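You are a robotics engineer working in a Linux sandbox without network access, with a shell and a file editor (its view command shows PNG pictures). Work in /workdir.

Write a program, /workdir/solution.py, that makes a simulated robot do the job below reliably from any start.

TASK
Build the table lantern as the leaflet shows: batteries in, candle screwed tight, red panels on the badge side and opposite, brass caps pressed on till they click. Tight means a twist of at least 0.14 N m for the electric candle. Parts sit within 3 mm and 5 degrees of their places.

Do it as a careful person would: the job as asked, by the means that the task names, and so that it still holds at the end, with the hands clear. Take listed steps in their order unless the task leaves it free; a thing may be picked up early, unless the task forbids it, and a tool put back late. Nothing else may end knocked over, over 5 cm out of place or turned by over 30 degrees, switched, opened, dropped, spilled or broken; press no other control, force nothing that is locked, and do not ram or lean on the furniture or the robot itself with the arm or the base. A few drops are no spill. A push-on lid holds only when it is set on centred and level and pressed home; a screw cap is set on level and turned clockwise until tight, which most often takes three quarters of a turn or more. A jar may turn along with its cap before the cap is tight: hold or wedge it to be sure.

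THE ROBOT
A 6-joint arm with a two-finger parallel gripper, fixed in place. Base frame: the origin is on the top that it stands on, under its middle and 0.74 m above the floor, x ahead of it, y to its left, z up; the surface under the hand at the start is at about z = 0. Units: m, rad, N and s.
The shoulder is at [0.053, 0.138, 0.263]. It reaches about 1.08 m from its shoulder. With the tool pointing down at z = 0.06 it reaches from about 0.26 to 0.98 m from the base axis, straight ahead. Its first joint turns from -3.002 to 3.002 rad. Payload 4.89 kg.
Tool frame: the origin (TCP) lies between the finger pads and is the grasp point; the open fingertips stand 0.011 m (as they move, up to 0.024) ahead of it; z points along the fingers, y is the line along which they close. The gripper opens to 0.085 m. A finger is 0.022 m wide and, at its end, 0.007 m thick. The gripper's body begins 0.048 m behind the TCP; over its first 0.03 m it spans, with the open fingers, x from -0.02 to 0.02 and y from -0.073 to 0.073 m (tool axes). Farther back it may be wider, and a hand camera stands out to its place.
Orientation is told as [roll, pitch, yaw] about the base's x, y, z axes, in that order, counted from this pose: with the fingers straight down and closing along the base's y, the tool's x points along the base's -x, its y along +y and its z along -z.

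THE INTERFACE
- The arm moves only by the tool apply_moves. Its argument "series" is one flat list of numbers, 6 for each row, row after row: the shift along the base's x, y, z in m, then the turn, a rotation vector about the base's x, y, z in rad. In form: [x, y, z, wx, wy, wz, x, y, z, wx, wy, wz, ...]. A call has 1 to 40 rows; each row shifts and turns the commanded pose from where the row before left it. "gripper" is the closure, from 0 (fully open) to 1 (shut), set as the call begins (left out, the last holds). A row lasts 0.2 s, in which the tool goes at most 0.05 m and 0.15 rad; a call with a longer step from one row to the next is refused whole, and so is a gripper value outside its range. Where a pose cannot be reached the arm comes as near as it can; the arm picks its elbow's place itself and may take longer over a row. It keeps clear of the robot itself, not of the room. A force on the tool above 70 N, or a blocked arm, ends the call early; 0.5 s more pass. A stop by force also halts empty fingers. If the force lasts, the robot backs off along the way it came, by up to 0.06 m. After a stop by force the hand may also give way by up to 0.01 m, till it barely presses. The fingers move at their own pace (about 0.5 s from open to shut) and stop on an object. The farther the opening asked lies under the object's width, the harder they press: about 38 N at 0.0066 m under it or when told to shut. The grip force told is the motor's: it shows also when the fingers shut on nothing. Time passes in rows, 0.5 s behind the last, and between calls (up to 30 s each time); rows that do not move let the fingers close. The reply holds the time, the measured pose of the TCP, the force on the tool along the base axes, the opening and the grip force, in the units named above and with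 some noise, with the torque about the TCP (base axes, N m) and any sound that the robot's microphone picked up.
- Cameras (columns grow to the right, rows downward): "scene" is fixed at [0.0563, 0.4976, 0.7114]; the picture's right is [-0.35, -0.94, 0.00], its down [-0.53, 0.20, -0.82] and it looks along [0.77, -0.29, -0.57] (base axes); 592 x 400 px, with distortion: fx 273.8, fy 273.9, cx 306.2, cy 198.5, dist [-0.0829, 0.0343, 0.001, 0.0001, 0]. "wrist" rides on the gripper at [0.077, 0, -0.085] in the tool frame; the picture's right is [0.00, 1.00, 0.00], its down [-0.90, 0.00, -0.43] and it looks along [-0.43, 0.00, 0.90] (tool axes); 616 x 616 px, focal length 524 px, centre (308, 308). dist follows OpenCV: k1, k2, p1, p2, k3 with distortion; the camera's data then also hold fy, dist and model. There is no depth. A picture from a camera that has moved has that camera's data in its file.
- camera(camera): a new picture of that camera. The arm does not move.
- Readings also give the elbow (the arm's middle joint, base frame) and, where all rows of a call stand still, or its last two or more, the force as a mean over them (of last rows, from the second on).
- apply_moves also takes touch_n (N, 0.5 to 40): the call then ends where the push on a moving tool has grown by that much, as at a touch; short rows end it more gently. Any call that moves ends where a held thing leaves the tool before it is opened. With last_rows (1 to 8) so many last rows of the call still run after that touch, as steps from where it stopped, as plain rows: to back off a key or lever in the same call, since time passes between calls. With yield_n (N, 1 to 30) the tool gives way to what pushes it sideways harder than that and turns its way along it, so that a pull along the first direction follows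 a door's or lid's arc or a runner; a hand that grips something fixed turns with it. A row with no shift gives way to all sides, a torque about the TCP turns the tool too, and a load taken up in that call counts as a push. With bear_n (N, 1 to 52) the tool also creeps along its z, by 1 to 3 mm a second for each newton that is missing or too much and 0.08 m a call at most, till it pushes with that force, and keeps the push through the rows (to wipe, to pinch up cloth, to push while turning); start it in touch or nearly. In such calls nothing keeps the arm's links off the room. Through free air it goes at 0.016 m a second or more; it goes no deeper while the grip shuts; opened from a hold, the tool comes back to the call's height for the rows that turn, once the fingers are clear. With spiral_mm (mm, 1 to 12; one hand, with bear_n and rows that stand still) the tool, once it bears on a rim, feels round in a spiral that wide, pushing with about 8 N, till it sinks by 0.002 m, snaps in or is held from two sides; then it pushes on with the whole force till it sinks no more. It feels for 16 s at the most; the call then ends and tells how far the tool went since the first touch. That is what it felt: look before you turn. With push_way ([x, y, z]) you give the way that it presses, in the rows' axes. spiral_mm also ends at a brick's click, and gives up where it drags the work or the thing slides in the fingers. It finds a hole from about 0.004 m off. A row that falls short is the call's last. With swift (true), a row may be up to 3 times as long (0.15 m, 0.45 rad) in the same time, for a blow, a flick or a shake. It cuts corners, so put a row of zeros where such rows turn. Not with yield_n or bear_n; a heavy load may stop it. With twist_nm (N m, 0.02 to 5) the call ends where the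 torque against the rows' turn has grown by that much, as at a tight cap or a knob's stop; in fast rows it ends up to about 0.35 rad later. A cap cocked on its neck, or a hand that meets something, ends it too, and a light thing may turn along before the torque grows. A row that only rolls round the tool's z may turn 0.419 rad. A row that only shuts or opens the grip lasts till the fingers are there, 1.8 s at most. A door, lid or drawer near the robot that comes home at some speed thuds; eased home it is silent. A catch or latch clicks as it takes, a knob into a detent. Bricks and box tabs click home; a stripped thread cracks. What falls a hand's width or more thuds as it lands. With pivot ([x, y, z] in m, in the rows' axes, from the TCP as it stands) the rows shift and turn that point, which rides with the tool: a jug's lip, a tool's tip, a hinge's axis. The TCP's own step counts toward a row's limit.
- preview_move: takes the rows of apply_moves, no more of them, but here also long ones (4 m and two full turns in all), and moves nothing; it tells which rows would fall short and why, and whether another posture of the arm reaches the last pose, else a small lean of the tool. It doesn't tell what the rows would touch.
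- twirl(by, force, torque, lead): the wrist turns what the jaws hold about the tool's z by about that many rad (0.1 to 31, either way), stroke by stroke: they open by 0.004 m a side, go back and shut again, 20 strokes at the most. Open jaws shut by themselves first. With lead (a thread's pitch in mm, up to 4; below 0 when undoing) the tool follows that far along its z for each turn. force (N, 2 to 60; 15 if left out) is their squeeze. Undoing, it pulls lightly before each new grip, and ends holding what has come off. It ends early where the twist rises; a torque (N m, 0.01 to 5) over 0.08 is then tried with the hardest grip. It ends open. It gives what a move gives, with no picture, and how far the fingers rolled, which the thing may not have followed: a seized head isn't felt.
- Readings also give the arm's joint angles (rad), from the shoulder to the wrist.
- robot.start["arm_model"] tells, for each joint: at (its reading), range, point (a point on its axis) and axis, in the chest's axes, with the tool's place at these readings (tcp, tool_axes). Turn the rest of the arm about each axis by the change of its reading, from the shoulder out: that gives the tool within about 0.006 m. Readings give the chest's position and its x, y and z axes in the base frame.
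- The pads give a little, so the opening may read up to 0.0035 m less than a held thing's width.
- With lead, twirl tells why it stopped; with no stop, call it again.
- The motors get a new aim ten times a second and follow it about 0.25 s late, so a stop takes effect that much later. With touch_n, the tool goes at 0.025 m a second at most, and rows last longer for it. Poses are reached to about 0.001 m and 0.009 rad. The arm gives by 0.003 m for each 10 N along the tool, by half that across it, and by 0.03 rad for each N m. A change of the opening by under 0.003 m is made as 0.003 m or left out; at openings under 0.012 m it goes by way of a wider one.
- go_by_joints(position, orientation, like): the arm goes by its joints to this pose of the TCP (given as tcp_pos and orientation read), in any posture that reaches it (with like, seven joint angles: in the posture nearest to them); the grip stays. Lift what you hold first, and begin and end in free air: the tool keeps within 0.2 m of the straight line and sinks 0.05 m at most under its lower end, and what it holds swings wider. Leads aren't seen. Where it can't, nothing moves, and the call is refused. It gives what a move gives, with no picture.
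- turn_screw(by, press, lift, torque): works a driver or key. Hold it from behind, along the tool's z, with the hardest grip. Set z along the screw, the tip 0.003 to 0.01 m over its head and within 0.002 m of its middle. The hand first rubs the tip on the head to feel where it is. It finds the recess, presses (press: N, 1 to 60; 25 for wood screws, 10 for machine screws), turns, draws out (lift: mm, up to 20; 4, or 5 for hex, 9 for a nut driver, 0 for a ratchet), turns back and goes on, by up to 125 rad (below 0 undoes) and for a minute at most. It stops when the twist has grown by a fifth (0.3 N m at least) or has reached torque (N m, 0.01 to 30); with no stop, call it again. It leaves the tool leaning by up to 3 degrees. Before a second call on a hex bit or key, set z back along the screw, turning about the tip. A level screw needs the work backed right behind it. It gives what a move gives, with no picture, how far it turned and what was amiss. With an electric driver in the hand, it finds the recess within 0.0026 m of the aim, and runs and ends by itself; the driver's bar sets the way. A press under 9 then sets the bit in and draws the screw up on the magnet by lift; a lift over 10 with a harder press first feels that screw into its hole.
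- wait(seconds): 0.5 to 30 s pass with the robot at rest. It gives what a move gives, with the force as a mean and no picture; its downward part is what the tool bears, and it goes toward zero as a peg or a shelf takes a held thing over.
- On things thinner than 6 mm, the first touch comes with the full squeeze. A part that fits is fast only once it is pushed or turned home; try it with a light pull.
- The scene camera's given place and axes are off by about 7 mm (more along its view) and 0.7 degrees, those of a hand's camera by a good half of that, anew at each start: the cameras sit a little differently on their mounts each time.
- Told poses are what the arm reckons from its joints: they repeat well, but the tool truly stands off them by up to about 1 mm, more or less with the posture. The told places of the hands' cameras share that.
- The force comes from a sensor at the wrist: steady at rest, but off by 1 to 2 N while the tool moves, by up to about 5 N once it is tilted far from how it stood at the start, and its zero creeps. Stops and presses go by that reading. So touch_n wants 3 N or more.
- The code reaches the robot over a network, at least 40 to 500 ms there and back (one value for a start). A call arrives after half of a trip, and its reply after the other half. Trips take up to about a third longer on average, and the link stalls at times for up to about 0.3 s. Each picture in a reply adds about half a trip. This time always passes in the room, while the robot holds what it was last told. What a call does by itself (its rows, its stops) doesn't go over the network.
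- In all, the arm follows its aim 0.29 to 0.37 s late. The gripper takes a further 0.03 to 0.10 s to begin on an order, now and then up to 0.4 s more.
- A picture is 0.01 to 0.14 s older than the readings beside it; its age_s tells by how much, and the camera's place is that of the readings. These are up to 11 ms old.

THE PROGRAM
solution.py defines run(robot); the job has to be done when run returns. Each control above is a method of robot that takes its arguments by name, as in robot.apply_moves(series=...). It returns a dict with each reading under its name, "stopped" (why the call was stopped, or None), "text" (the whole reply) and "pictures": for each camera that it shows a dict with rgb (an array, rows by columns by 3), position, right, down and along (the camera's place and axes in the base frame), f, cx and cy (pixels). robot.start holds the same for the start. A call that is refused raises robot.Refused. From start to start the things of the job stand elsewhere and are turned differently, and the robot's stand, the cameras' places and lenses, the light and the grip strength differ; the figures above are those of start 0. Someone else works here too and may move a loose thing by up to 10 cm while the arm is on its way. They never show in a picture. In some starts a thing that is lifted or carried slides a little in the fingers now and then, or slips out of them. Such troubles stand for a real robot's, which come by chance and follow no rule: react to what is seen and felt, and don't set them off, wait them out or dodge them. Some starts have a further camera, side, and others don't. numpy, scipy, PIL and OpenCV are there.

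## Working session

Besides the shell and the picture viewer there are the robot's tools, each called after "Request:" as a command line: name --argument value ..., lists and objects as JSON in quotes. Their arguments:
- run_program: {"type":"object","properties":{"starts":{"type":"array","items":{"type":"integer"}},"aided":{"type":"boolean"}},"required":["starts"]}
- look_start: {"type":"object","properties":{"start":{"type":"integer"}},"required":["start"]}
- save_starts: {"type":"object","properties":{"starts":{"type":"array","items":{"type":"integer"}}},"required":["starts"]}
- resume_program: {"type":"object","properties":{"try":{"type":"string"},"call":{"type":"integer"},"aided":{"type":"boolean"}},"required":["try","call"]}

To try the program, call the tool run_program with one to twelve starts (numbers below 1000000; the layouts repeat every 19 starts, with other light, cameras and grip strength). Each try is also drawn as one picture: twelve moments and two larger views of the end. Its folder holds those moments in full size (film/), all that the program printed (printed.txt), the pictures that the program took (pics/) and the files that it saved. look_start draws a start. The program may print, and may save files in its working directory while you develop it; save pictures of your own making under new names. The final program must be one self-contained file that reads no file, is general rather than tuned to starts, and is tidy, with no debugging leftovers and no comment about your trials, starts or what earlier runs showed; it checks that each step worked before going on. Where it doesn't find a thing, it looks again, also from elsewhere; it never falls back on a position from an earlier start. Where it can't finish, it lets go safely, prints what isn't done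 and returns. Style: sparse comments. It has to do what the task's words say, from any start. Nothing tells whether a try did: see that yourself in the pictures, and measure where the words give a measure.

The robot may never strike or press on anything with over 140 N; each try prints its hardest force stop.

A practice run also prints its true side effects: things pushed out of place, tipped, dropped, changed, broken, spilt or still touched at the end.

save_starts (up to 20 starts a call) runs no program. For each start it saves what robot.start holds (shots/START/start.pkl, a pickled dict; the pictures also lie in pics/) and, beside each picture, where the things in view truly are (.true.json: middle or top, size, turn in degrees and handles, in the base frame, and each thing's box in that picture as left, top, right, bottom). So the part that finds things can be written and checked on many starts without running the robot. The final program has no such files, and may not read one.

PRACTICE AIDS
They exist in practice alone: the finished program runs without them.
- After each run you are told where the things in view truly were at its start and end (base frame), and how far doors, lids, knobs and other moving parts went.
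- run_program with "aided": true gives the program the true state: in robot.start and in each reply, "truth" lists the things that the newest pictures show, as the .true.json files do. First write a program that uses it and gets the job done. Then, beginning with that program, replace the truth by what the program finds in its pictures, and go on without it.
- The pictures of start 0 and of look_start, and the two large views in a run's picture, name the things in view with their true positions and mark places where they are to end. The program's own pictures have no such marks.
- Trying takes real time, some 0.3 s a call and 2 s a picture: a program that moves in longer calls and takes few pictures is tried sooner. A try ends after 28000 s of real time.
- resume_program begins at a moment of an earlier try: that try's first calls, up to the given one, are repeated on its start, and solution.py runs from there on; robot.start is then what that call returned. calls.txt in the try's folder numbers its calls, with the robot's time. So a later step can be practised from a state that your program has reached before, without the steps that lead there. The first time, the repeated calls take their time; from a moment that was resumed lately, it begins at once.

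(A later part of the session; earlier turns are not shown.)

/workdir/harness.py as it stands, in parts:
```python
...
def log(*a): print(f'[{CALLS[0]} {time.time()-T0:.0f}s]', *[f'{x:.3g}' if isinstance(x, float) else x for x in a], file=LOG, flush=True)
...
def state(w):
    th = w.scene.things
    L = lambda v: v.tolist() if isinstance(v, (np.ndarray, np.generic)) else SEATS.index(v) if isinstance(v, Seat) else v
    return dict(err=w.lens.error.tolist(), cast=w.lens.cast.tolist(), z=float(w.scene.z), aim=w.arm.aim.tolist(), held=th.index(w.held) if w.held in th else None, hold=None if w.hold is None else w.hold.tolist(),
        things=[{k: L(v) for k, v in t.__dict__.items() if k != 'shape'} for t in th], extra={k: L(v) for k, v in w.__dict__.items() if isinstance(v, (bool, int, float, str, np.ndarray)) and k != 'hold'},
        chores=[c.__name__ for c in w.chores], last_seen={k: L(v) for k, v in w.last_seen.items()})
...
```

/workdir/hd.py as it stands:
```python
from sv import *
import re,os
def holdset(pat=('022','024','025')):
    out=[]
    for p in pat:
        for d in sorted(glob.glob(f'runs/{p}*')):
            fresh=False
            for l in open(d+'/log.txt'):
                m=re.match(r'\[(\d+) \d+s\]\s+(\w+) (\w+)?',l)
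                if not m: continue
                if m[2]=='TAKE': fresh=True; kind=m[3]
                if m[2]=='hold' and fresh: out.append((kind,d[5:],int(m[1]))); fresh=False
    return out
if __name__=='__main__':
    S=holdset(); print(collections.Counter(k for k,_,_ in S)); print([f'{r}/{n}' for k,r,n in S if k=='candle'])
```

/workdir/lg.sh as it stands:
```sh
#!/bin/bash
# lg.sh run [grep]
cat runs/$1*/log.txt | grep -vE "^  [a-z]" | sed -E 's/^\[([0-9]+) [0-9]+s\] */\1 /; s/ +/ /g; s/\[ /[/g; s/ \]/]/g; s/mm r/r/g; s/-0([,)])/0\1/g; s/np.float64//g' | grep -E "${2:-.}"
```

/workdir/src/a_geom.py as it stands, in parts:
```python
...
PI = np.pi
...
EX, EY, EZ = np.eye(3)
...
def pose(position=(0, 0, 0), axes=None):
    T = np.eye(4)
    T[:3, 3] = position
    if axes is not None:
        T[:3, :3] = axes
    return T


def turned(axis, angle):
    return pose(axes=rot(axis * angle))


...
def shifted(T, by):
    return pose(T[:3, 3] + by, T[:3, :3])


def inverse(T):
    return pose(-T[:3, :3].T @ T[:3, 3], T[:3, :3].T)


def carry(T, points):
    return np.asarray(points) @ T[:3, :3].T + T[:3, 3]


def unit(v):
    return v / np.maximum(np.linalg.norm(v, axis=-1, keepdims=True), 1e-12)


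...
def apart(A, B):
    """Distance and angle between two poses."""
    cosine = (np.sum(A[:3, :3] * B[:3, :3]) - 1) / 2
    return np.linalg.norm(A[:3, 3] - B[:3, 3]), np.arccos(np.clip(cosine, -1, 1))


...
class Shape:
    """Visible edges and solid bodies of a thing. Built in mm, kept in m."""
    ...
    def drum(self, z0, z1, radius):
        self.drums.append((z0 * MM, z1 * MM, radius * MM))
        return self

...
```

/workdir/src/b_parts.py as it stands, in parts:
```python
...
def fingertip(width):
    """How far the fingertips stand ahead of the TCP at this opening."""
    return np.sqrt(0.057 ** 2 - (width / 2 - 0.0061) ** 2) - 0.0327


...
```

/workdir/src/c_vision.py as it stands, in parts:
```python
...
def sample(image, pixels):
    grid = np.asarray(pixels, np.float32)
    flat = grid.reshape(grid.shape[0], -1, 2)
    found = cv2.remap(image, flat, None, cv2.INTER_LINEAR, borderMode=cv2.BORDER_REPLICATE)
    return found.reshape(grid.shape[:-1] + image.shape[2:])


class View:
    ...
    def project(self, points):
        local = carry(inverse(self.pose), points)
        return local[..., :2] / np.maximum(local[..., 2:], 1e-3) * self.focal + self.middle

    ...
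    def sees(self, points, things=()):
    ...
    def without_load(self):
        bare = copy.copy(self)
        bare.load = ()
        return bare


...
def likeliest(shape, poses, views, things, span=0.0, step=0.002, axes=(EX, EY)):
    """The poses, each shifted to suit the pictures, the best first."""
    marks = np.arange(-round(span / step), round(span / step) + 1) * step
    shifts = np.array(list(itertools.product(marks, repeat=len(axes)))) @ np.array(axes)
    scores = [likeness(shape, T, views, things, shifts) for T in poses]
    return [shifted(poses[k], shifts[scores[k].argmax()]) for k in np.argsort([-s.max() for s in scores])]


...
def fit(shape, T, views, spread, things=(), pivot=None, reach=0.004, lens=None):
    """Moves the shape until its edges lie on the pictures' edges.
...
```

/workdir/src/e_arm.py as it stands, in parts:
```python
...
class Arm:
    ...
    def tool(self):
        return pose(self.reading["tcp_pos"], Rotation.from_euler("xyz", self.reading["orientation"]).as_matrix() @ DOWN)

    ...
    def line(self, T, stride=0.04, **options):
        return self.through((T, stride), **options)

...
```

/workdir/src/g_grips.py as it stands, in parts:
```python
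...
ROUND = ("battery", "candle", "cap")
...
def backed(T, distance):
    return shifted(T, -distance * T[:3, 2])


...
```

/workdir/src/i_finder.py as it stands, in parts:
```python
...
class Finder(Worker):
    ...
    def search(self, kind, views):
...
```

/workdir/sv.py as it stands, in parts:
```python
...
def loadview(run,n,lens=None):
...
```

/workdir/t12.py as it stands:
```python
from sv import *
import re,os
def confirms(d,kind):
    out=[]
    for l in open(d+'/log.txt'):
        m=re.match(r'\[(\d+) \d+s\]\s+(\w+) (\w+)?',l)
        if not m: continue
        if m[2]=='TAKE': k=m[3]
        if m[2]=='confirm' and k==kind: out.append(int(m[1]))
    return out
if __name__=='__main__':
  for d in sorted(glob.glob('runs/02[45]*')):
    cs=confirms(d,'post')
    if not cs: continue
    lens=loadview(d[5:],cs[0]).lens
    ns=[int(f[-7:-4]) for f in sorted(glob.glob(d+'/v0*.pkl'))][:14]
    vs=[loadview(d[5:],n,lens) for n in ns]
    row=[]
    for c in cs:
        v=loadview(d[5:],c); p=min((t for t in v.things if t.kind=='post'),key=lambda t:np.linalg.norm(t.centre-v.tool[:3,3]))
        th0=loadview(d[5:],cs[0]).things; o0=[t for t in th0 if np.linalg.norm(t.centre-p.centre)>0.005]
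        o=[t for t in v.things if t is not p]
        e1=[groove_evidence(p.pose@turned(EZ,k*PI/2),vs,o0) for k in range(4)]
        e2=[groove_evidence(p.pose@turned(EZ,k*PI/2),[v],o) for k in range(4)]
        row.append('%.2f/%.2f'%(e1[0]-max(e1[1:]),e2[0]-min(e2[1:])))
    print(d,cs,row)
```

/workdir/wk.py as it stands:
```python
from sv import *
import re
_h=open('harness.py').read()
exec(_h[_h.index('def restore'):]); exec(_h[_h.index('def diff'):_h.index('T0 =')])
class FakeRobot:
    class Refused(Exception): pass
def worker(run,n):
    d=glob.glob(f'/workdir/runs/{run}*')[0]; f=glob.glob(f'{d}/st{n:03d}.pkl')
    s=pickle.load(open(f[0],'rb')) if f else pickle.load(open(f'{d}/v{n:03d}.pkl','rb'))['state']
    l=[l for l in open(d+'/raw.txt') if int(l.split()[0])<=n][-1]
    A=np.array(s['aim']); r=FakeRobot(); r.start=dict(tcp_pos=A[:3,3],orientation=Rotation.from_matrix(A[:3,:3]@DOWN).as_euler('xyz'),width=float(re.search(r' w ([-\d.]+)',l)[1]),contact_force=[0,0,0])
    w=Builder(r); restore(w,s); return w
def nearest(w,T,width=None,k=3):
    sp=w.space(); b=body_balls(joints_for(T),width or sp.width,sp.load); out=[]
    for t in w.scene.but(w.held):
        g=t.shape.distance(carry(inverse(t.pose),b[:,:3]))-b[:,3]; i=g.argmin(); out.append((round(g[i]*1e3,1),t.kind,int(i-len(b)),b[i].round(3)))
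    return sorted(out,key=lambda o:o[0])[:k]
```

```bash
cd /workdir && cat > t15.py <<'EOF'
from hd import *
from wk import diff
S=holdset()
rng=np.random.default_rng(0)
def sup(f): return (f.score-0.3)*np.sqrt(f.count)
def both(v,P):
    part=v.held; others=[t for t in v.things if t is not part]; view=v.without_load(); tool=v.tool
    pads = backed(tool, 0.01 - fingertip(v.state['extra']['held_width']))
    found = fit(part.shape, P, [view], (0.001, 0.0005, 0.0003, 0.004, 0.02, 0.004), others, pads, 0.002)
    swung = [pads @ turned(EY, a) @ inverse(pads) @ P for a in np.linspace(-0.3, 0.3, 31)]
    slid = max((fit(part.shape, T, [view], (0.001, 0.0005, 0.001, 0.004, 0.02, 0.004), others, pads, 0.002)
                for T in likeliest(part.shape, swung, [view], others, 0.012, 0.001, [EZ])[:4]), key=sup)
    return found,slid,pads
res=collections.defaultdict(list)
for kind,run,n in S:
    v=loadview(run,n)
    if not hasattr(v,'held'): continue
    f,s,pads=both(v,v.held.pose)
    a=rng.uniform(-.15,.15)*(rng.random()<.5); dz=rng.uniform(.003,.008)
    P=shifted(pads@turned(EY,a)@inverse(pads)@f.pose,dz*EZ)
    f2,s2,_=both(v,P)
    res[kind].append((sup(f),f.count,sup(s)-sup(f),apart(f.pose,s.pose)[0]*1e3,apart(f.pose,v.held.pose)[0]*1e3,a,dz*1e3,sup(f2),sup(s2)-sup(f2),apart(s2.pose,f.pose)[0]*1e3))
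np.set_printoptions(precision=1,suppress=True,linewidth=200)
for k,r in res.items():
    r=np.array(r); print(k,len(r))
    print(' sup',np.percentile(r[:,0],[0,10,50,100]),'count',np.percentile(r[:,1],[0,10,50,100]),'corr',np.percentile(r[:,4],[50,90,100]))
    far=r[:,3]>1.5; print(' false gains',np.sort(r[far,2])[::-1][:8])
    ok=r[:,9]<1.5; print(' sim ok',ok.mean().round(2),'gain',np.percentile(r[ok,8],[0,10,50,100]) if ok.any() else None,' wrong gains',np.sort(r[~ok,8])[::-1][:6])
EOF
time python3 t15.py
```

```text
battery 24
 sup [2.4 2.7 3.5 4.8] count [ 80.   89.6 105.  108. ] corr [0.4 0.6 0.9]
 false gains [ 0.4  0.3 -0.  -1.1 -1.7 -2. ]
 sim ok 0.83 gain [0.9 1.7 2.7 3.9]  wrong gains [3.2 2.8 2.6 1.6]
candle 11
 sup [1.3 1.6 2.3 4.3] count [ 48.  48. 121. 129.] corr [0.9 1.8 2.2]
 false gains [ 2.6  1.1  1.   0.8 -0.1]
 sim ok 0.45 gain [2.  2.3 2.9 4.8]  wrong gains [3.5 2.8 1.7 1.6 1.3 0.9]
post 40
 sup [3.4 3.6 4.2 5.8] count [ 76.  76.  89. 135.] corr [0.6 1.1 1.5]
 false gains [ 1.   0.4  0.1  0.1 -0. ]
 sim ok 0.85 gain [0.5 0.7 1.1 4.6]  wrong gains [4.3 4.2 3.9 1.8 1.4 1.4]
panel 38
 sup [2.5 3.3 5.3 7. ] count [ 39.   46.4 113.5 128. ] corr [0.7 1.5 1.8]
 false gains [0.9 0.7 0.5 0.4 0.4 0.4 0.3 0.3]
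 sim ok 0.58 gain [-0.4  0.   1.2  3.2]  wrong gains [5.  3.7 3.5 2.7 2.6 2. ]
strip 32
 sup [1.9 3.2 4.  5.5] count [ 43.   46.1  65.5 110. ] corr [0.5 0.9 1.8]
 false gains [1.3 0.7 0.6 0.5 0.4 0.4 0.4 0.4]
 sim ok 0.41 gain [-0.4  0.3  0.8  3.2]  wrong gains [1.9 1.6 1.5 1.5 1.2 1. ]
frame 8
 sup [5.9 5.9 6.8 7.1] count [153.  154.4 160.5 170. ] corr [0.4 0.5 0.6]
 false gains []
 sim ok 1.0 gain [4.8 4.8 5.9 8.1]  wrong gains []
cap 22
 sup [1.7 1.7 2.3 2.8] count [29. 29. 39. 52.] corr [0.5 0.7 0.8]
 false gains [0.9 0.6 0.5 0.5 0.4 0.2 0.2 0.1]
 sim ok 0.59 gain [0.7 1.  2.5 3.9]  wrong gains [3.5 1.8 1.2 1.1 0.8 0.7]
real	0m51.770s
user	0m49.234s
sys	0m2.232s
```

```bash
cd /workdir && cat > t16.py <<'EOF'
from t12 import *
g=2.75
def notch(open_):
    s=Shape(0.8,least=3)
    if open_: s.line((9,-g,171),(4,-g,171),EZ).line((4,-g,171),(4,g,171),EZ).line((4,g,171),(9,g,171),EZ)
    else: s.line((9,-g,171),(9,g,171),EZ)
    return s.drum(171,191.8,3.9).drum(171,194,1.9)
N,C=notch(1),notch(0)
Z=(0,0,0,0,0,0)
L=[]
for d in sorted(glob.glob('runs/02[45]*')):
    for c in confirms(d,'post'):
        v=loadview(d[5:],c); p=min((t for t in v.things if t.kind=='post'),key=lambda t:np.linalg.norm(t.centre-v.tool[:3,3]))
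        o=[t for t in v.things if t is not p]
        F=[fit(p.shape,p.pose@turned(EZ,k*PI/2),[v],(0.001, 0.001, 0.0003, 0.01, 0.003, 0.01),o,p.pose,0.002) for k in range(4)]
        T=F[0].pose
        e=[(fit(N,T@turned(EZ,k*PI/2),[v],Z,o),fit(C,T@turned(EZ,k*PI/2),[v],Z,o)) for k in range(4)]
        print(d[-2:],c,' '.join('%.2f'%f.score for f in F),'|',' '.join('%.2f/%d'%(a.score,a.count) for a,b in e)); L.append(f'{d[5:]}/{c}:180,150,260')
print(' '.join(L[-16:]))
EOF
python3 t16.py
```

```text
20 135 0.65 0.47 0.45 0.64 | 0.00/0 0.34/19 0.20/19 0.14/19
20 148 0.77 0.75 0.54 0.55 | 0.27/19 0.00/0 0.12/19 0.03/19
20 161 0.71 0.73 0.72 0.70 | 0.35/19 0.28/19 0.00/0 0.19/19
20 174 0.70 0.48 0.49 0.69 | 0.00/0 0.34/19 0.04/19 0.27/19
21 135 0.75 0.77 0.74 0.72 | 0.34/19 0.31/19 0.00/0 0.10/19
21 148 0.67 0.68 0.63 0.65 | 0.31/19 0.26/19 0.20/19 0.00/0
21 161 0.62 0.43 0.41 0.59 | 0.00/0 0.34/19 0.21/19 0.14/19
21 174 0.65 0.61 0.45 0.45 | 0.35/19 0.00/0 0.28/19 0.18/19
38 153 0.82 0.77 0.54 0.55 | 0.35/19 0.00/0 0.17/19 0.19/19
38 166 0.79 0.82 0.81 0.80 | 0.56/19 0.34/19 0.00/0 0.30/19
38 179 0.79 0.74 0.52 0.53 | 0.34/19 0.00/0 0.13/19 0.12/19
38 193 0.81 0.77 0.54 0.55 | 0.39/19 0.00/0 0.25/19 0.23/19
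39 142 0.71 0.53 0.51 0.70 | 0.00/0 0.32/19 0.30/19 0.20/19
39 155 0.75 0.74 0.72 0.71 | 0.32/19 0.25/19 0.23/19 0.00/0
39 168 0.70 0.50 0.47 0.67 | 0.00/0 0.38/19 0.22/19 0.20/19
39 181 0.72 0.51 0.50 0.71 | 0.00/0 0.34/19 0.12/19 0.27/19
40 161 0.70 0.50 0.48 0.69 | 0.00/0 0.34/19 0.25/19 0.11/19
40 174 0.75 0.74 0.71 0.70 | 0.32/19 0.37/19 0.23/19 0.00/0
40 187 0.80 0.83 0.80 0.79 | 0.47/19 0.28/19 0.00/0 0.20/19
40 200 0.69 0.64 0.47 0.47 | 0.33/19 0.00/0 0.18/19 0.21/19
42 146 0.73 0.76 0.73 0.71 | 0.31/19 0.32/19 0.00/0 0.10/19
42 159 0.83 0.80 0.54 0.56 | 0.33/19 0.00/0 0.15/19 0.06/19
42 172 0.64 0.44 0.43 0.63 | 0.00/0 0.33/19 0.20/19 0.26/19
42 185 0.66 0.63 0.44 0.45 | 0.33/19 0.00/0 0.26/19 0.18/19
43 129 0.77 0.80 0.78 0.77 | 0.30/19 0.32/19 0.00/0 0.19/19
43 142 0.84 0.82 0.57 0.59 | 0.34/19 0.00/0 0.20/19 0.06/19
43 155 0.70 0.48 0.47 0.68 | 0.00/0 0.35/19 0.22/19 0.16/19
43 168 0.78 0.77 0.81 0.82 | 0.30/19 0.50/19 0.28/19 0.00/0
45 180 0.82 0.83 0.81 0.80 | 0.39/19 0.37/19 0.00/0 0.10/19
45 193 0.78 0.75 0.72 0.72 | 0.33/19 0.43/19 0.24/19 0.00/0
45 206 0.71 0.71 0.51 0.48 | 0.20/19 0.00/0 0.36/19 0.23/19
45 219 0.82 0.57 0.55 0.80 | 0.00/0 0.38/19 0.17/19 0.27/19
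46 155 0.74 0.79 0.75 0.72 | 0.25/19 0.33/19 0.00/0 0.08/19
46 168 0.75 0.73 0.68 0.69 | 0.34/19 0.36/19 0.24/19 0.00/0
46 190 0.75 0.76 0.73 0.74 | 0.32/19 0.33/19 0.00/0 0.12/19
46 203 0.77 0.76 0.79 0.80 | 0.30/19 0.51/19 0.27/19 0.00/0
025_start42/146:180,150,260 025_start42/159:180,150,260 025_start42/172:180,150,260 025_start42/185:180,150,260 025_start43/129:180,150,260 025_start43/142:180,150,260 025_start43/155:180,150,260 025_start43/168:180,150,260 025_start45/180:180,150,260 025_start45/193:180,150,260 025_start45/206:180,150,260 025_start45/219:180,150,260 025_start46/155:180,150,260 025_start46/168:180,150,260 025_start46/190:180,150,260 025_start46/203:180,150,260
```

```bash
cd /workdir && cat > t17.py <<'EOF'
from t12 import *
def darkness(T, face, views, things):
    middle = np.linspace(0.04, 0.165, 16)[:, None] * EZ + 0.009 * face
    lanes, found = [carry(T, middle + off * np.cross(EZ, face)) for off in (-0.006, 0, 0.006)], []
    for view in views:
        seen = view.sees(lanes[0], things) & view.sees(lanes[2], things)
        f=unit(carry(inverse(T), view.pose[:3, 3]) - 0.12 * EZ)
        if seen.sum() > 3 and f @ face > 0.2:
            left, centre, right = (sample(view.logs, view.project(lane[seen]))[:, 0] for lane in lanes)
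            found.append((np.median(np.minimum(left, right) - centre),f@face,abs(f@np.cross(EZ,face))))
    return found
G=[];B=[]
for d in sorted(glob.glob('runs/02[45]*')):
    cs=confirms(d,'post')
    if not cs: continue
    lens=loadview(d[5:],cs[0]).lens
    ns=[int(f[-7:-4]) for f in sorted(glob.glob(d+'/v0*.pkl'))][:14]
    vs=[loadview(d[5:],n,lens) for n in ns]
    th=loadview(d[5:],cs[0]).things; row=[]
    for p in th:
        if p.kind=='post':
            o=[t for t in th if t is not p and t.kind not in ROUND]
            D=[darkness(p.pose,f,vs,o) for f in (EX,EY,-EX,-EY)]
            row.append(' '.join('%.2f'%max(x[0] for x in f)+'/%d'%len(f) if f else '  --  ' for f in D))
            if d[-2:]!='45': G+=D[0]+D[1]; B+=D[2]+D[3]
    print(d[-2:],' | '.join(row))
G=np.array(G);B=np.array(B)
print(np.percentile(B[:,0],[50,90,99,100]))
r=G[:,2]/G[:,1]
for lo,hi in ((0,.3),(.3,.6),(.6,1),(1,1.5),(1.5,2),(2,9)): m=(r>=lo)&(r<hi); print(lo,m.sum(),np.percentile(G[m,0],[0,10,25,50]).round(2))
EOF
python3 t17.py
```

```text
20   --   1.02/1 0.02/1   --   | 0.76/1 0.51/1   --   -0.12/1 | 0.49/1 0.63/1   --     --   |   --   0.77/1 0.08/1 -0.09/1
21   --   1.05/1 0.01/1   --   | 0.95/1 0.58/1   --   -0.20/1 | 0.49/1 0.68/1   --     --   |   --   0.72/2 0.03/1 -0.08/1
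38   --   0.95/1 0.09/3 -0.02/2 | 0.77/1 0.73/2 0.03/1   --   |   --   0.68/1 0.06/3 -0.02/1 | 0.37/1   --   0.05/1 -0.10/2
39   --   1.01/1 0.07/2 -0.04/1 | 0.78/1 0.57/1   --   -0.20/1 | 0.43/1 0.64/1   --     --   |   --   0.76/1 0.05/1 -0.06/1
40   --   1.10/1 0.02/1   --   | 0.97/1 0.52/1   --   -0.13/1 | 0.48/1 0.69/1   --     --   |   --   0.84/1 0.02/1 -0.09/1
42   --   0.86/1 0.00/1   --   | 0.91/1 0.54/1   --   -0.15/1 | 0.46/1 0.78/1   --     --   |   --   0.68/2 0.07/1 -0.09/1
43   --   0.96/1 0.11/3 -0.03/1 | 0.90/1 0.52/1   --   -0.13/1 | 0.48/1 0.72/1   --     --   |   --   0.71/1 0.04/1 -0.09/1
45   --   0.98/1 -0.00/1   --   | 0.97/1 0.54/1   --   -0.16/1 |   --   0.45/1 0.75/1   --   |   --   0.94/2 -0.00/1 -0.07/1
46   --   0.98/1 0.13/2 -0.01/1 | 0.82/1 0.61/1   --   -0.16/1 | 0.43/1 0.66/1   --     --   |   --   0.71/2 0.03/1 -0.11/1
[-0.0026  0.0717  0.1234  0.1321]
0 28 [0.43 0.47 0.63 0.78]
0.3 16 [0.43 0.52 0.53 0.62]
0.6 2 [0.68 0.68 0.69 0.7 ]Traceback (most recent call last):
  File "/workdir/t17.py", line 30, in <module>
    for lo,hi in ((0,.3),(.3,.6),(.6,1),(1,1.5),(1.5,2),(2,9)): m=(r>=lo)&(r<hi); print(lo,m.sum(),np.percentile(G[m,0],[0,10,25,50]).round(2))
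                                                                                                   ~~~~~~~~~~~~~^^^^^^^^^^^^^^^^^^^^^
    return _quantile_unchecked(
        a, q, axis, out, overwrite_input, method, keepdims, weights)
    return _ureduce(a,
                    func=_quantile_ureduce_func,
    ...<5 lines>...
                    overwrite_input=overwrite_input,
                    method=method)
    r = func(a, **kwargs)
    result = _quantile(arr,
                       quantiles=q,
    ...<2 lines>...
                       out=out,
                       weights=wgt)
    slices_having_nans = np.isnan(arr[-1, ...])
                                  ~~~^^^^^^^^^
IndexError: index -1 is out of bounds for axis 0 with size 0
```

```bash
cd /workdir && python3 - <<'EOF'
import glob,re,numpy as np,collections
L=collections.defaultdict(list);E=collections.defaultdict(list)
for d in sorted(glob.glob('runs/02[45]*')):
    k='start'
    for l in open(d+'/log.txt'):
        m=re.match(r'\[(\d+) \d+s\]\s+(\w+) (\w+)?',l)
        if not m: continue
        if m[2]=='TAKE': k=m[3]
        if m[2]=='lantern': s,c=map(float,l.split()[-2:]); L[k].append((round((s-.3)*c**.5,1),s,int(c),d[-2:]+'/'+m[1]))
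        if m[2] in('enter','home'): E[k,m[2]].append(float(re.search(r'd\([^,]*,[^,]*,([^)]*)',l)[1]))
for k,v in L.items(): print(k,len(v),sorted(v)[:6])
for k,v in E.items(): print(k,np.sort(v)[[0,len(v)//2]],np.sort(v)[-6:])
EOF
```

```text
start 60 [(-3.1, 0.064, 168, '45/32'), (5.7, 0.808, 128, '42/32'), (6.2, 0.82, 140, '23/32'), (6.7, 0.838, 157, '44/32'), (6.9, 0.819, 176, '20/32'), (6.9, 0.844, 162, '46/32')]
battery 44 [(6.1, 0.768, 171, '20/80'), (6.3, 0.785, 171, '46/99'), (6.4, 0.813, 155, '23/81'), (6.4, 0.819, 150, '45/118'), (6.4, 0.823, 150, '42/82'), (6.5, 0.797, 170, '44/43')]
candle 36 [(-4.3, 0.0681, 342, '40/137'), (-0.0, 0.0, 0, '23/112'), (-0.0, 0.0, 0, '42/122'), (1.8, 0.746, 16, '40/127'), (1.8, 0.747, 16, '40/130'), (1.8, 0.908, 9, '23/109')]
post 37 [(5.3, 0.538, 487, '46/181'), (5.6, 0.685, 213, '20/154'), (6.0, 0.758, 173, '42/165'), (6.1, 0.718, 214, '45/225'), (6.2, 0.709, 227, '45/186'), (6.2, 0.717, 222, '21/141')]
panel 37 [(-3.9, 0.139, 587, '45/289'), (6.1, 0.579, 479, '45/299'), (8.4, 0.657, 551, '42/245'), (9.1, 0.654, 661, '21/219'), (9.7, 0.66, 719, '20/207'), (9.8, 0.663, 728, '20/220')]
strip 38 [(6.1, 0.597, 415, '21/292'), (7.4, 0.612, 567, '42/307'), (7.5, 0.668, 419, '46/275'), (7.7, 0.627, 560, '21/259'), (7.7, 0.67, 432, '42/281'), (7.7, 0.67, 437, '21/246')]
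frame 8 [(3.4, 0.471, 391, '21/312'), (3.7, 0.498, 353, '40/361'), (4.4, 0.524, 385, '42/328'), (4.6, 0.527, 404, '20/311'), (4.8, 0.547, 375, '46/360'), (4.9, 0.547, 397, '39/321')]
cap 92 [(1.0, 0.381, 140, '43/512'), (2.0, 0.458, 156, '46/373'), (2.4, 0.47, 205, '46/396'), (2.7, 0.602, 79, '43/500'), (2.7, 0.612, 75, '43/498'), (2.9, 0.437, 437, '46/402')]
('battery', 'enter') [13.  14.8] [15.5 15.5 15.5 16.3 17.  17. ]
('candle', 'enter') [ 0.2 13.5] [15.  15.  15.1 15.6 15.7 18.8]
('post', 'enter') [8.4 9.2] [ 9.6  9.6  9.8  9.9  9.9 10.1]
('post', 'home') [-0.5 -0.1] [-0.   0.1  0.1  0.1  0.2  1.8]
('panel', 'enter') [136.8 138.1] [139.  139.1 139.1 139.2 139.2 146.3]
('panel', 'home') [-0.7 -0.1] [1.000e-01 3.000e-01 4.000e-01 5.000e-01 5.000e-01 1.438e+02]
('strip', 'enter') [24.8 25.9] [26.8 26.8 26.9 26.9 27.  27.2]
('strip', 'home') [-0.8  0.1] [0.4 0.5 0.7 5.6 6.1 6.8]
('frame', 'enter') [10.6 11.1] [10.7 11.1 11.1 11.2 11.3 11.5]
('frame', 'home') [-0.5  0.1] [-0.3 -0.3  0.1  0.1  0.1  0.3]
('cap', 'enter') [-1.   9.4] [11.5 11.6 11.7 11.8 11.9 12. ]
('cap', 'home') [1.2 7.2] [1.2 4.  7.2 7.3]
```

```bash
cd /workdir && for r in 024_start20 024_start21 024_start23 025_start38 025_start39 025_start40 025_start42 025_start43 025_start45 025_start46; do echo == $r; ./lg.sh $r | awk '/TAKE candle/{p=1} /SCREW/{p=0} p' | grep -E "hold|lantern|enter|spiral|SETB" | cut -c1-130 | head -12; done
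```

```text
== 024_start20
105 hold d(0.0,-0.4,0.3)r(0,-21,1) 0.467 120 | slid d(1.7,-0.5,0.3)r(-2,87,-3) 0.611 106
105 lantern d(-0.0,0.5,-0.1)r(0,0,0) 0.813 67
107 hold d(-0.2,0.2,0.0)r(-1,-1,-1) 0.572 106 | slid d(-0.0,0.2,0.2)r(-1,11,-1) 0.577 106
107 lantern d(0.1,-0.1,-0.1)r(0,0,-1) 0.787 100
108 enter d(-0.6,0.4,14.9)r(0,5,1) [0.8 0.3 0.3]
110 hold d(0.1,-0.3,0.0)r(-1,3,-1) 0.552 106 | slid d(0.2,-0.2,0.1)r(-2,6,-3) 0.608 106
110 lantern d(-0.0,0.1,-0.1)r(0,0,0) 0.777 100
111 enter d(-0.4,-0.0,15.0)r(-2,0,0) [0.4 0.3 -0.1]
112 spiral d(-4.7,0.5,0.6)r(30,11,-25) [0.3 0.6 0.9]
117 lantern d(0.0,-0.2,-0.1)r(0,0,0) 0.753 342
== 024_start21
110 hold d(-0.5,-0.4,0.3)r(-2,-1,-4) 0.505 121 | slid d(-1.2,-0.3,1.8)r(-1,-20,-3) 0.487 123
110 lantern d(0.2,0.6,0.1)r(0,0,-2) 0.862 68
111 enter d(0.0,-0.6,2.1)r(-2,4,4) [0.6 -0.5 0.4]
116 lantern d(-0.2,-0.5,0.1)r(0,0,1) 0.769 336
== 024_start23
109 hold d(-1.5,-0.1,0.4)r(0,-14,-1) 0.448 128 | slid d(-2.3,0.0,2.3)r(0,9,0) 0.543 128
109 lantern d(0.0,0.0,0.0)r(0,0,0) 0.908 9
110 enter d(0.5,-0.2,13.3)r(2,-1,1) [-3.3 -2.2 0.3]
112 hold d(-0.1,0.1,0.4)r(0,4,-1) 0.472 128 | slid d(-0.1,0.4,-0.5)r(0,78,1) 0.488 127
112 lantern d(0.0,0.0,0.0)r(0,0,0) 0 0
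112 SETBACK the lantern is not where it was
114 find lantern (826.9,-351.6,20.7) yaw -170.9 tilt 0.0 0.352 436
116 find lantern (826.7,-351.3,20.7) yaw -170.8 tilt 0.0 0.369 880
118 find lantern (826.9,-351.3,20.7) yaw -170.8 tilt 0.0 0.425 1294
120 find lantern (826.9,-351.2,20.7) yaw -170.8 tilt 0.0 0.388 1735
120 SETBACK the lantern is not to be seen
122 find lantern (826.5,-350.9,20.7) yaw -170.9 tilt 0.0 0.397 444
== 025_start38
126 hold d(-0.2,0.2,0.4)r(-3,-17,3) 0.725 93 | slid d(-0.3,0.1,0.6)r(-3,-13,3) 0.741 93
126 lantern d(0.2,0.2,0.1)r(0,0,-1) 0.902 94
127 enter d(0.7,-0.8,13.2)r(5,2,3) [0. 1.1 1.4]
129 hold d(-0.3,-0.2,0.1)r(-1,7,1) 0.765 93 | slid d(-0.4,-0.2,0.3)r(-1,12,1) 0.77 93
129 lantern d(0.1,-0.0,0.2)r(0,0,0) 0.899 94
130 enter d(1.1,-0.8,13.2)r(0,-1,2) [0.6 0.1 1.1]
131 spiral d(0.1,-0.1,-0.6)r(-2,-13,3) [1. 0.9 1.1]
136 lantern d(-0.8,-0.4,-0.0)r(0,0,5) 0.767 345
== 025_start39
106 hold d(-0.2,-0.3,0.3)r(0,-25,0) 0.482 121 | slid d(2.7,-0.3,-0.3)r(1,115,2) 0.574 106
106 lantern d(0.2,0.4,-0.2)r(0,0,1) 0.876 55
106 SETBACK the lantern does not show where it was
108 find lantern (680.7,-320.3,20.0) yaw 90.0 tilt 0.0 0.858 182
110 find lantern (680.8,-320.2,20.0) yaw 90.0 tilt 0.0 0.855 390
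113 hold d(0.1,0.1,0.5)r(0,0,0) 0.477 121 | slid d(1.8,0.2,-2.0)r(1,49,1) 0.6 112
113 lantern d(0.5,0.5,-0.2)r(0,0,2) 0.864 51
115 hold d(-0.3,0.0,-0.5)r(0,0,1) 0.568 112 | slid d(-0.3,0.0,-0.6)r(0,-1,0) 0.572 112
115 lantern d(0.3,0.5,-0.2)r(0,0,2) 0.875 61
116 enter d(-0.7,-0.1,13.5)r(-5,-1,-4) [-3.5 2.8 2.7]
118 hold d(0.5,0.1,0.3)r(0,-1,0) 0.567 112 | slid d(0.5,0.2,0.3)r(0,0,0) 0.569 112
118 lantern d(0.1,0.1,-0.2)r(0,0,0) 0.864 61
== 025_start40
107 SETBACK stopped in row 5: the held thing left the tool; the commanded pose is now the measured one
107 SETBACK the candle slipped out of the fingers
120 hold d(-1.7,0.3,-0.0)r(2,-17,5) 0.402 129 | slid d(-1.4,0.5,0.5)r(1,-91,2) 0.417 130
120 lantern d(-0.8,0.2,0.0)r(0,0,-2) 0.757 26
120 SETBACK the lantern does not show where it was
122 find lantern (693.6,-347.2,20.7) yaw -114.7 tilt 0.0 0.868 155
124 find lantern (694.2,-347.1,20.7) yaw -114.8 tilt 0.0 0.81 304
127 hold d(-1.7,0.1,-0.0)r(1,-17,1) 0.398 129 | slid d(-3.0,-0.4,1.2)r(1,-25,4) 0.47 130
127 lantern d(-0.9,0.2,-0.0)r(0,0,-1) 0.746 16
128 enter d(-0.3,0.3,18.8)r(2,5,0) [1.4 -1.2 1.]
130 hold d(-0.6,-0.0,-0.0)r(1,11,2) 0.327 129 | slid d(-3.1,-0.5,1.3)r(2,-24,4) 0.476 129
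130 lantern d(-0.9,0.2,-0.0)r(0,0,0) 0.747 16
== 025_start42
106 hold d(0.0,0.3,0.1)r(0,-5,0) 0.543 129 | slid d(-0.9,0.3,1.0)r(0,-11,0) 0.542 128
106 lantern d(-0.1,0.5,0.0)r(0,0,-2) 0.671 115
108 hold d(0.0,-0.0,0.1)r(0,0,0) 0.542 129 | slid d(-0.4,-0.0,0.5)r(0,-2,0) 0.549 129
108 lantern d(-0.1,0.0,0.0)r(0,0,0) 0.681 113
110 hold d(-0.1,-0.0,0.1)r(0,0,0) 0.553 129 | slid d(-0.4,0.0,0.3)r(0,-2,0) 0.555 129
110 lantern d(0.1,0.0,0.0)r(0,0,0) 0.662 117
113 enter d(-2.0,1.3,13.3)r(-34,-53,-2) [0. -1. 1.1]
115 hold d(0.2,-0.5,0.0)r(1,-18,2) 0.55 129 | slid d(-1.9,-0.6,1.6)r(1,-42,1) 0.544 129
115 lantern d(-0.3,-0.0,0.0)r(0,0,1) 0.845 20
115 SETBACK the lantern does not show where it was
117 find lantern (825.7,-351.1,20.0) yaw -170.9 tilt 0.0 0.905 140
119 find lantern (825.8,-351.1,20.0) yaw -170.9 tilt 0.0 0.88 255
== 025_start43
100 hold d(1.1,0.4,-0.3)r(1,13,0) 0.925 48 | slid d(0.9,0.4,-0.6)r(1,-1,0) 0.933 48
100 lantern d(-0.3,-0.0,0.0)r(0,0,0) 0.835 106
101 enter d(-0.2,-0.3,15.7)r(2,1,-1) [2.6 2. 0.8]
103 hold d(-0.0,-0.3,-0.1)r(0,3,0) 0.933 48 | slid d(-0.1,-0.3,-0.1)r(0,0,0) 0.934 48
103 lantern d(0.1,0.0,0.1)r(0,0,1) 0.82 108
104 enter d(-1.1,-0.3,15.6)r(3,5,-1) [3.1 2.3 0.6]
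105 spiral d(-0.1,-0.2,1.6)r(5,-5,0) [2.5 1.9 0.9]
110 lantern d(0.3,-0.5,0.2)r(0,0,-5) 0.816 343
== 025_start45
148 hold d(0.5,0.3,0.0)r(2,-1,4) 0.528 120 | slid d(1.5,0.3,-1.7)r(3,22,4) 0.531 116
148 lantern d(-0.3,-0.1,0.0)r(0,0,-1) 0.874 22
148 SETBACK the lantern does not show where it was
150 find lantern (731.3,-358.5,19.9) yaw 28.6 tilt 0.0 0.922 152
152 find lantern (731.3,-358.5,19.9) yaw 28.5 tilt 0.0 0.907 292
155 hold d(-0.2,0.3,0.0)r(1,0,1) 0.545 120 | slid d(0.8,0.3,-1.7)r(1,23,2) 0.562 116
155 lantern d(-0.4,0.5,-0.0)r(0,0,0) 0.868 24
156 enter d(-0.6,1.0,0.6)r(3,-3,0) [-0.9 1.5 1.7]
161 lantern d(-0.1,-0.1,-0.2)r(0,0,0) 0.782 324
== 025_start46
128 hold d(0.1,0.3,0.2)r(0,-22,0) 0.526 48 | slid d(1.9,0.4,-2.7)r(0,12,0) 0.905 48
128 lantern d(-0.4,-0.4,-0.1)r(0,0,1) 0.814 105
129 enter d(-0.3,1.6,15.1)r(1,0,3) [-0.1 1.1 2.7]
131 hold d(0.0,-0.4,0.0)r(-1,-12,-1) 0.931 48 | slid d(-0.1,-0.4,-0.2)r(-1,-21,-1) 0.937 48
131 lantern d(0.4,-0.1,-0.0)r(0,0,0) 0.814 106
132 enter d(-0.0,1.5,14.5)r(2,1,2) [0.1 1.2 2.6]
133 spiral d(-0.2,-0.1,0.7)r(-8,-8,3) [0.6 1.2 2.4]
138 lantern d(-0.5,-0.0,-0.3)r(0,0,5) 0.775 340
```

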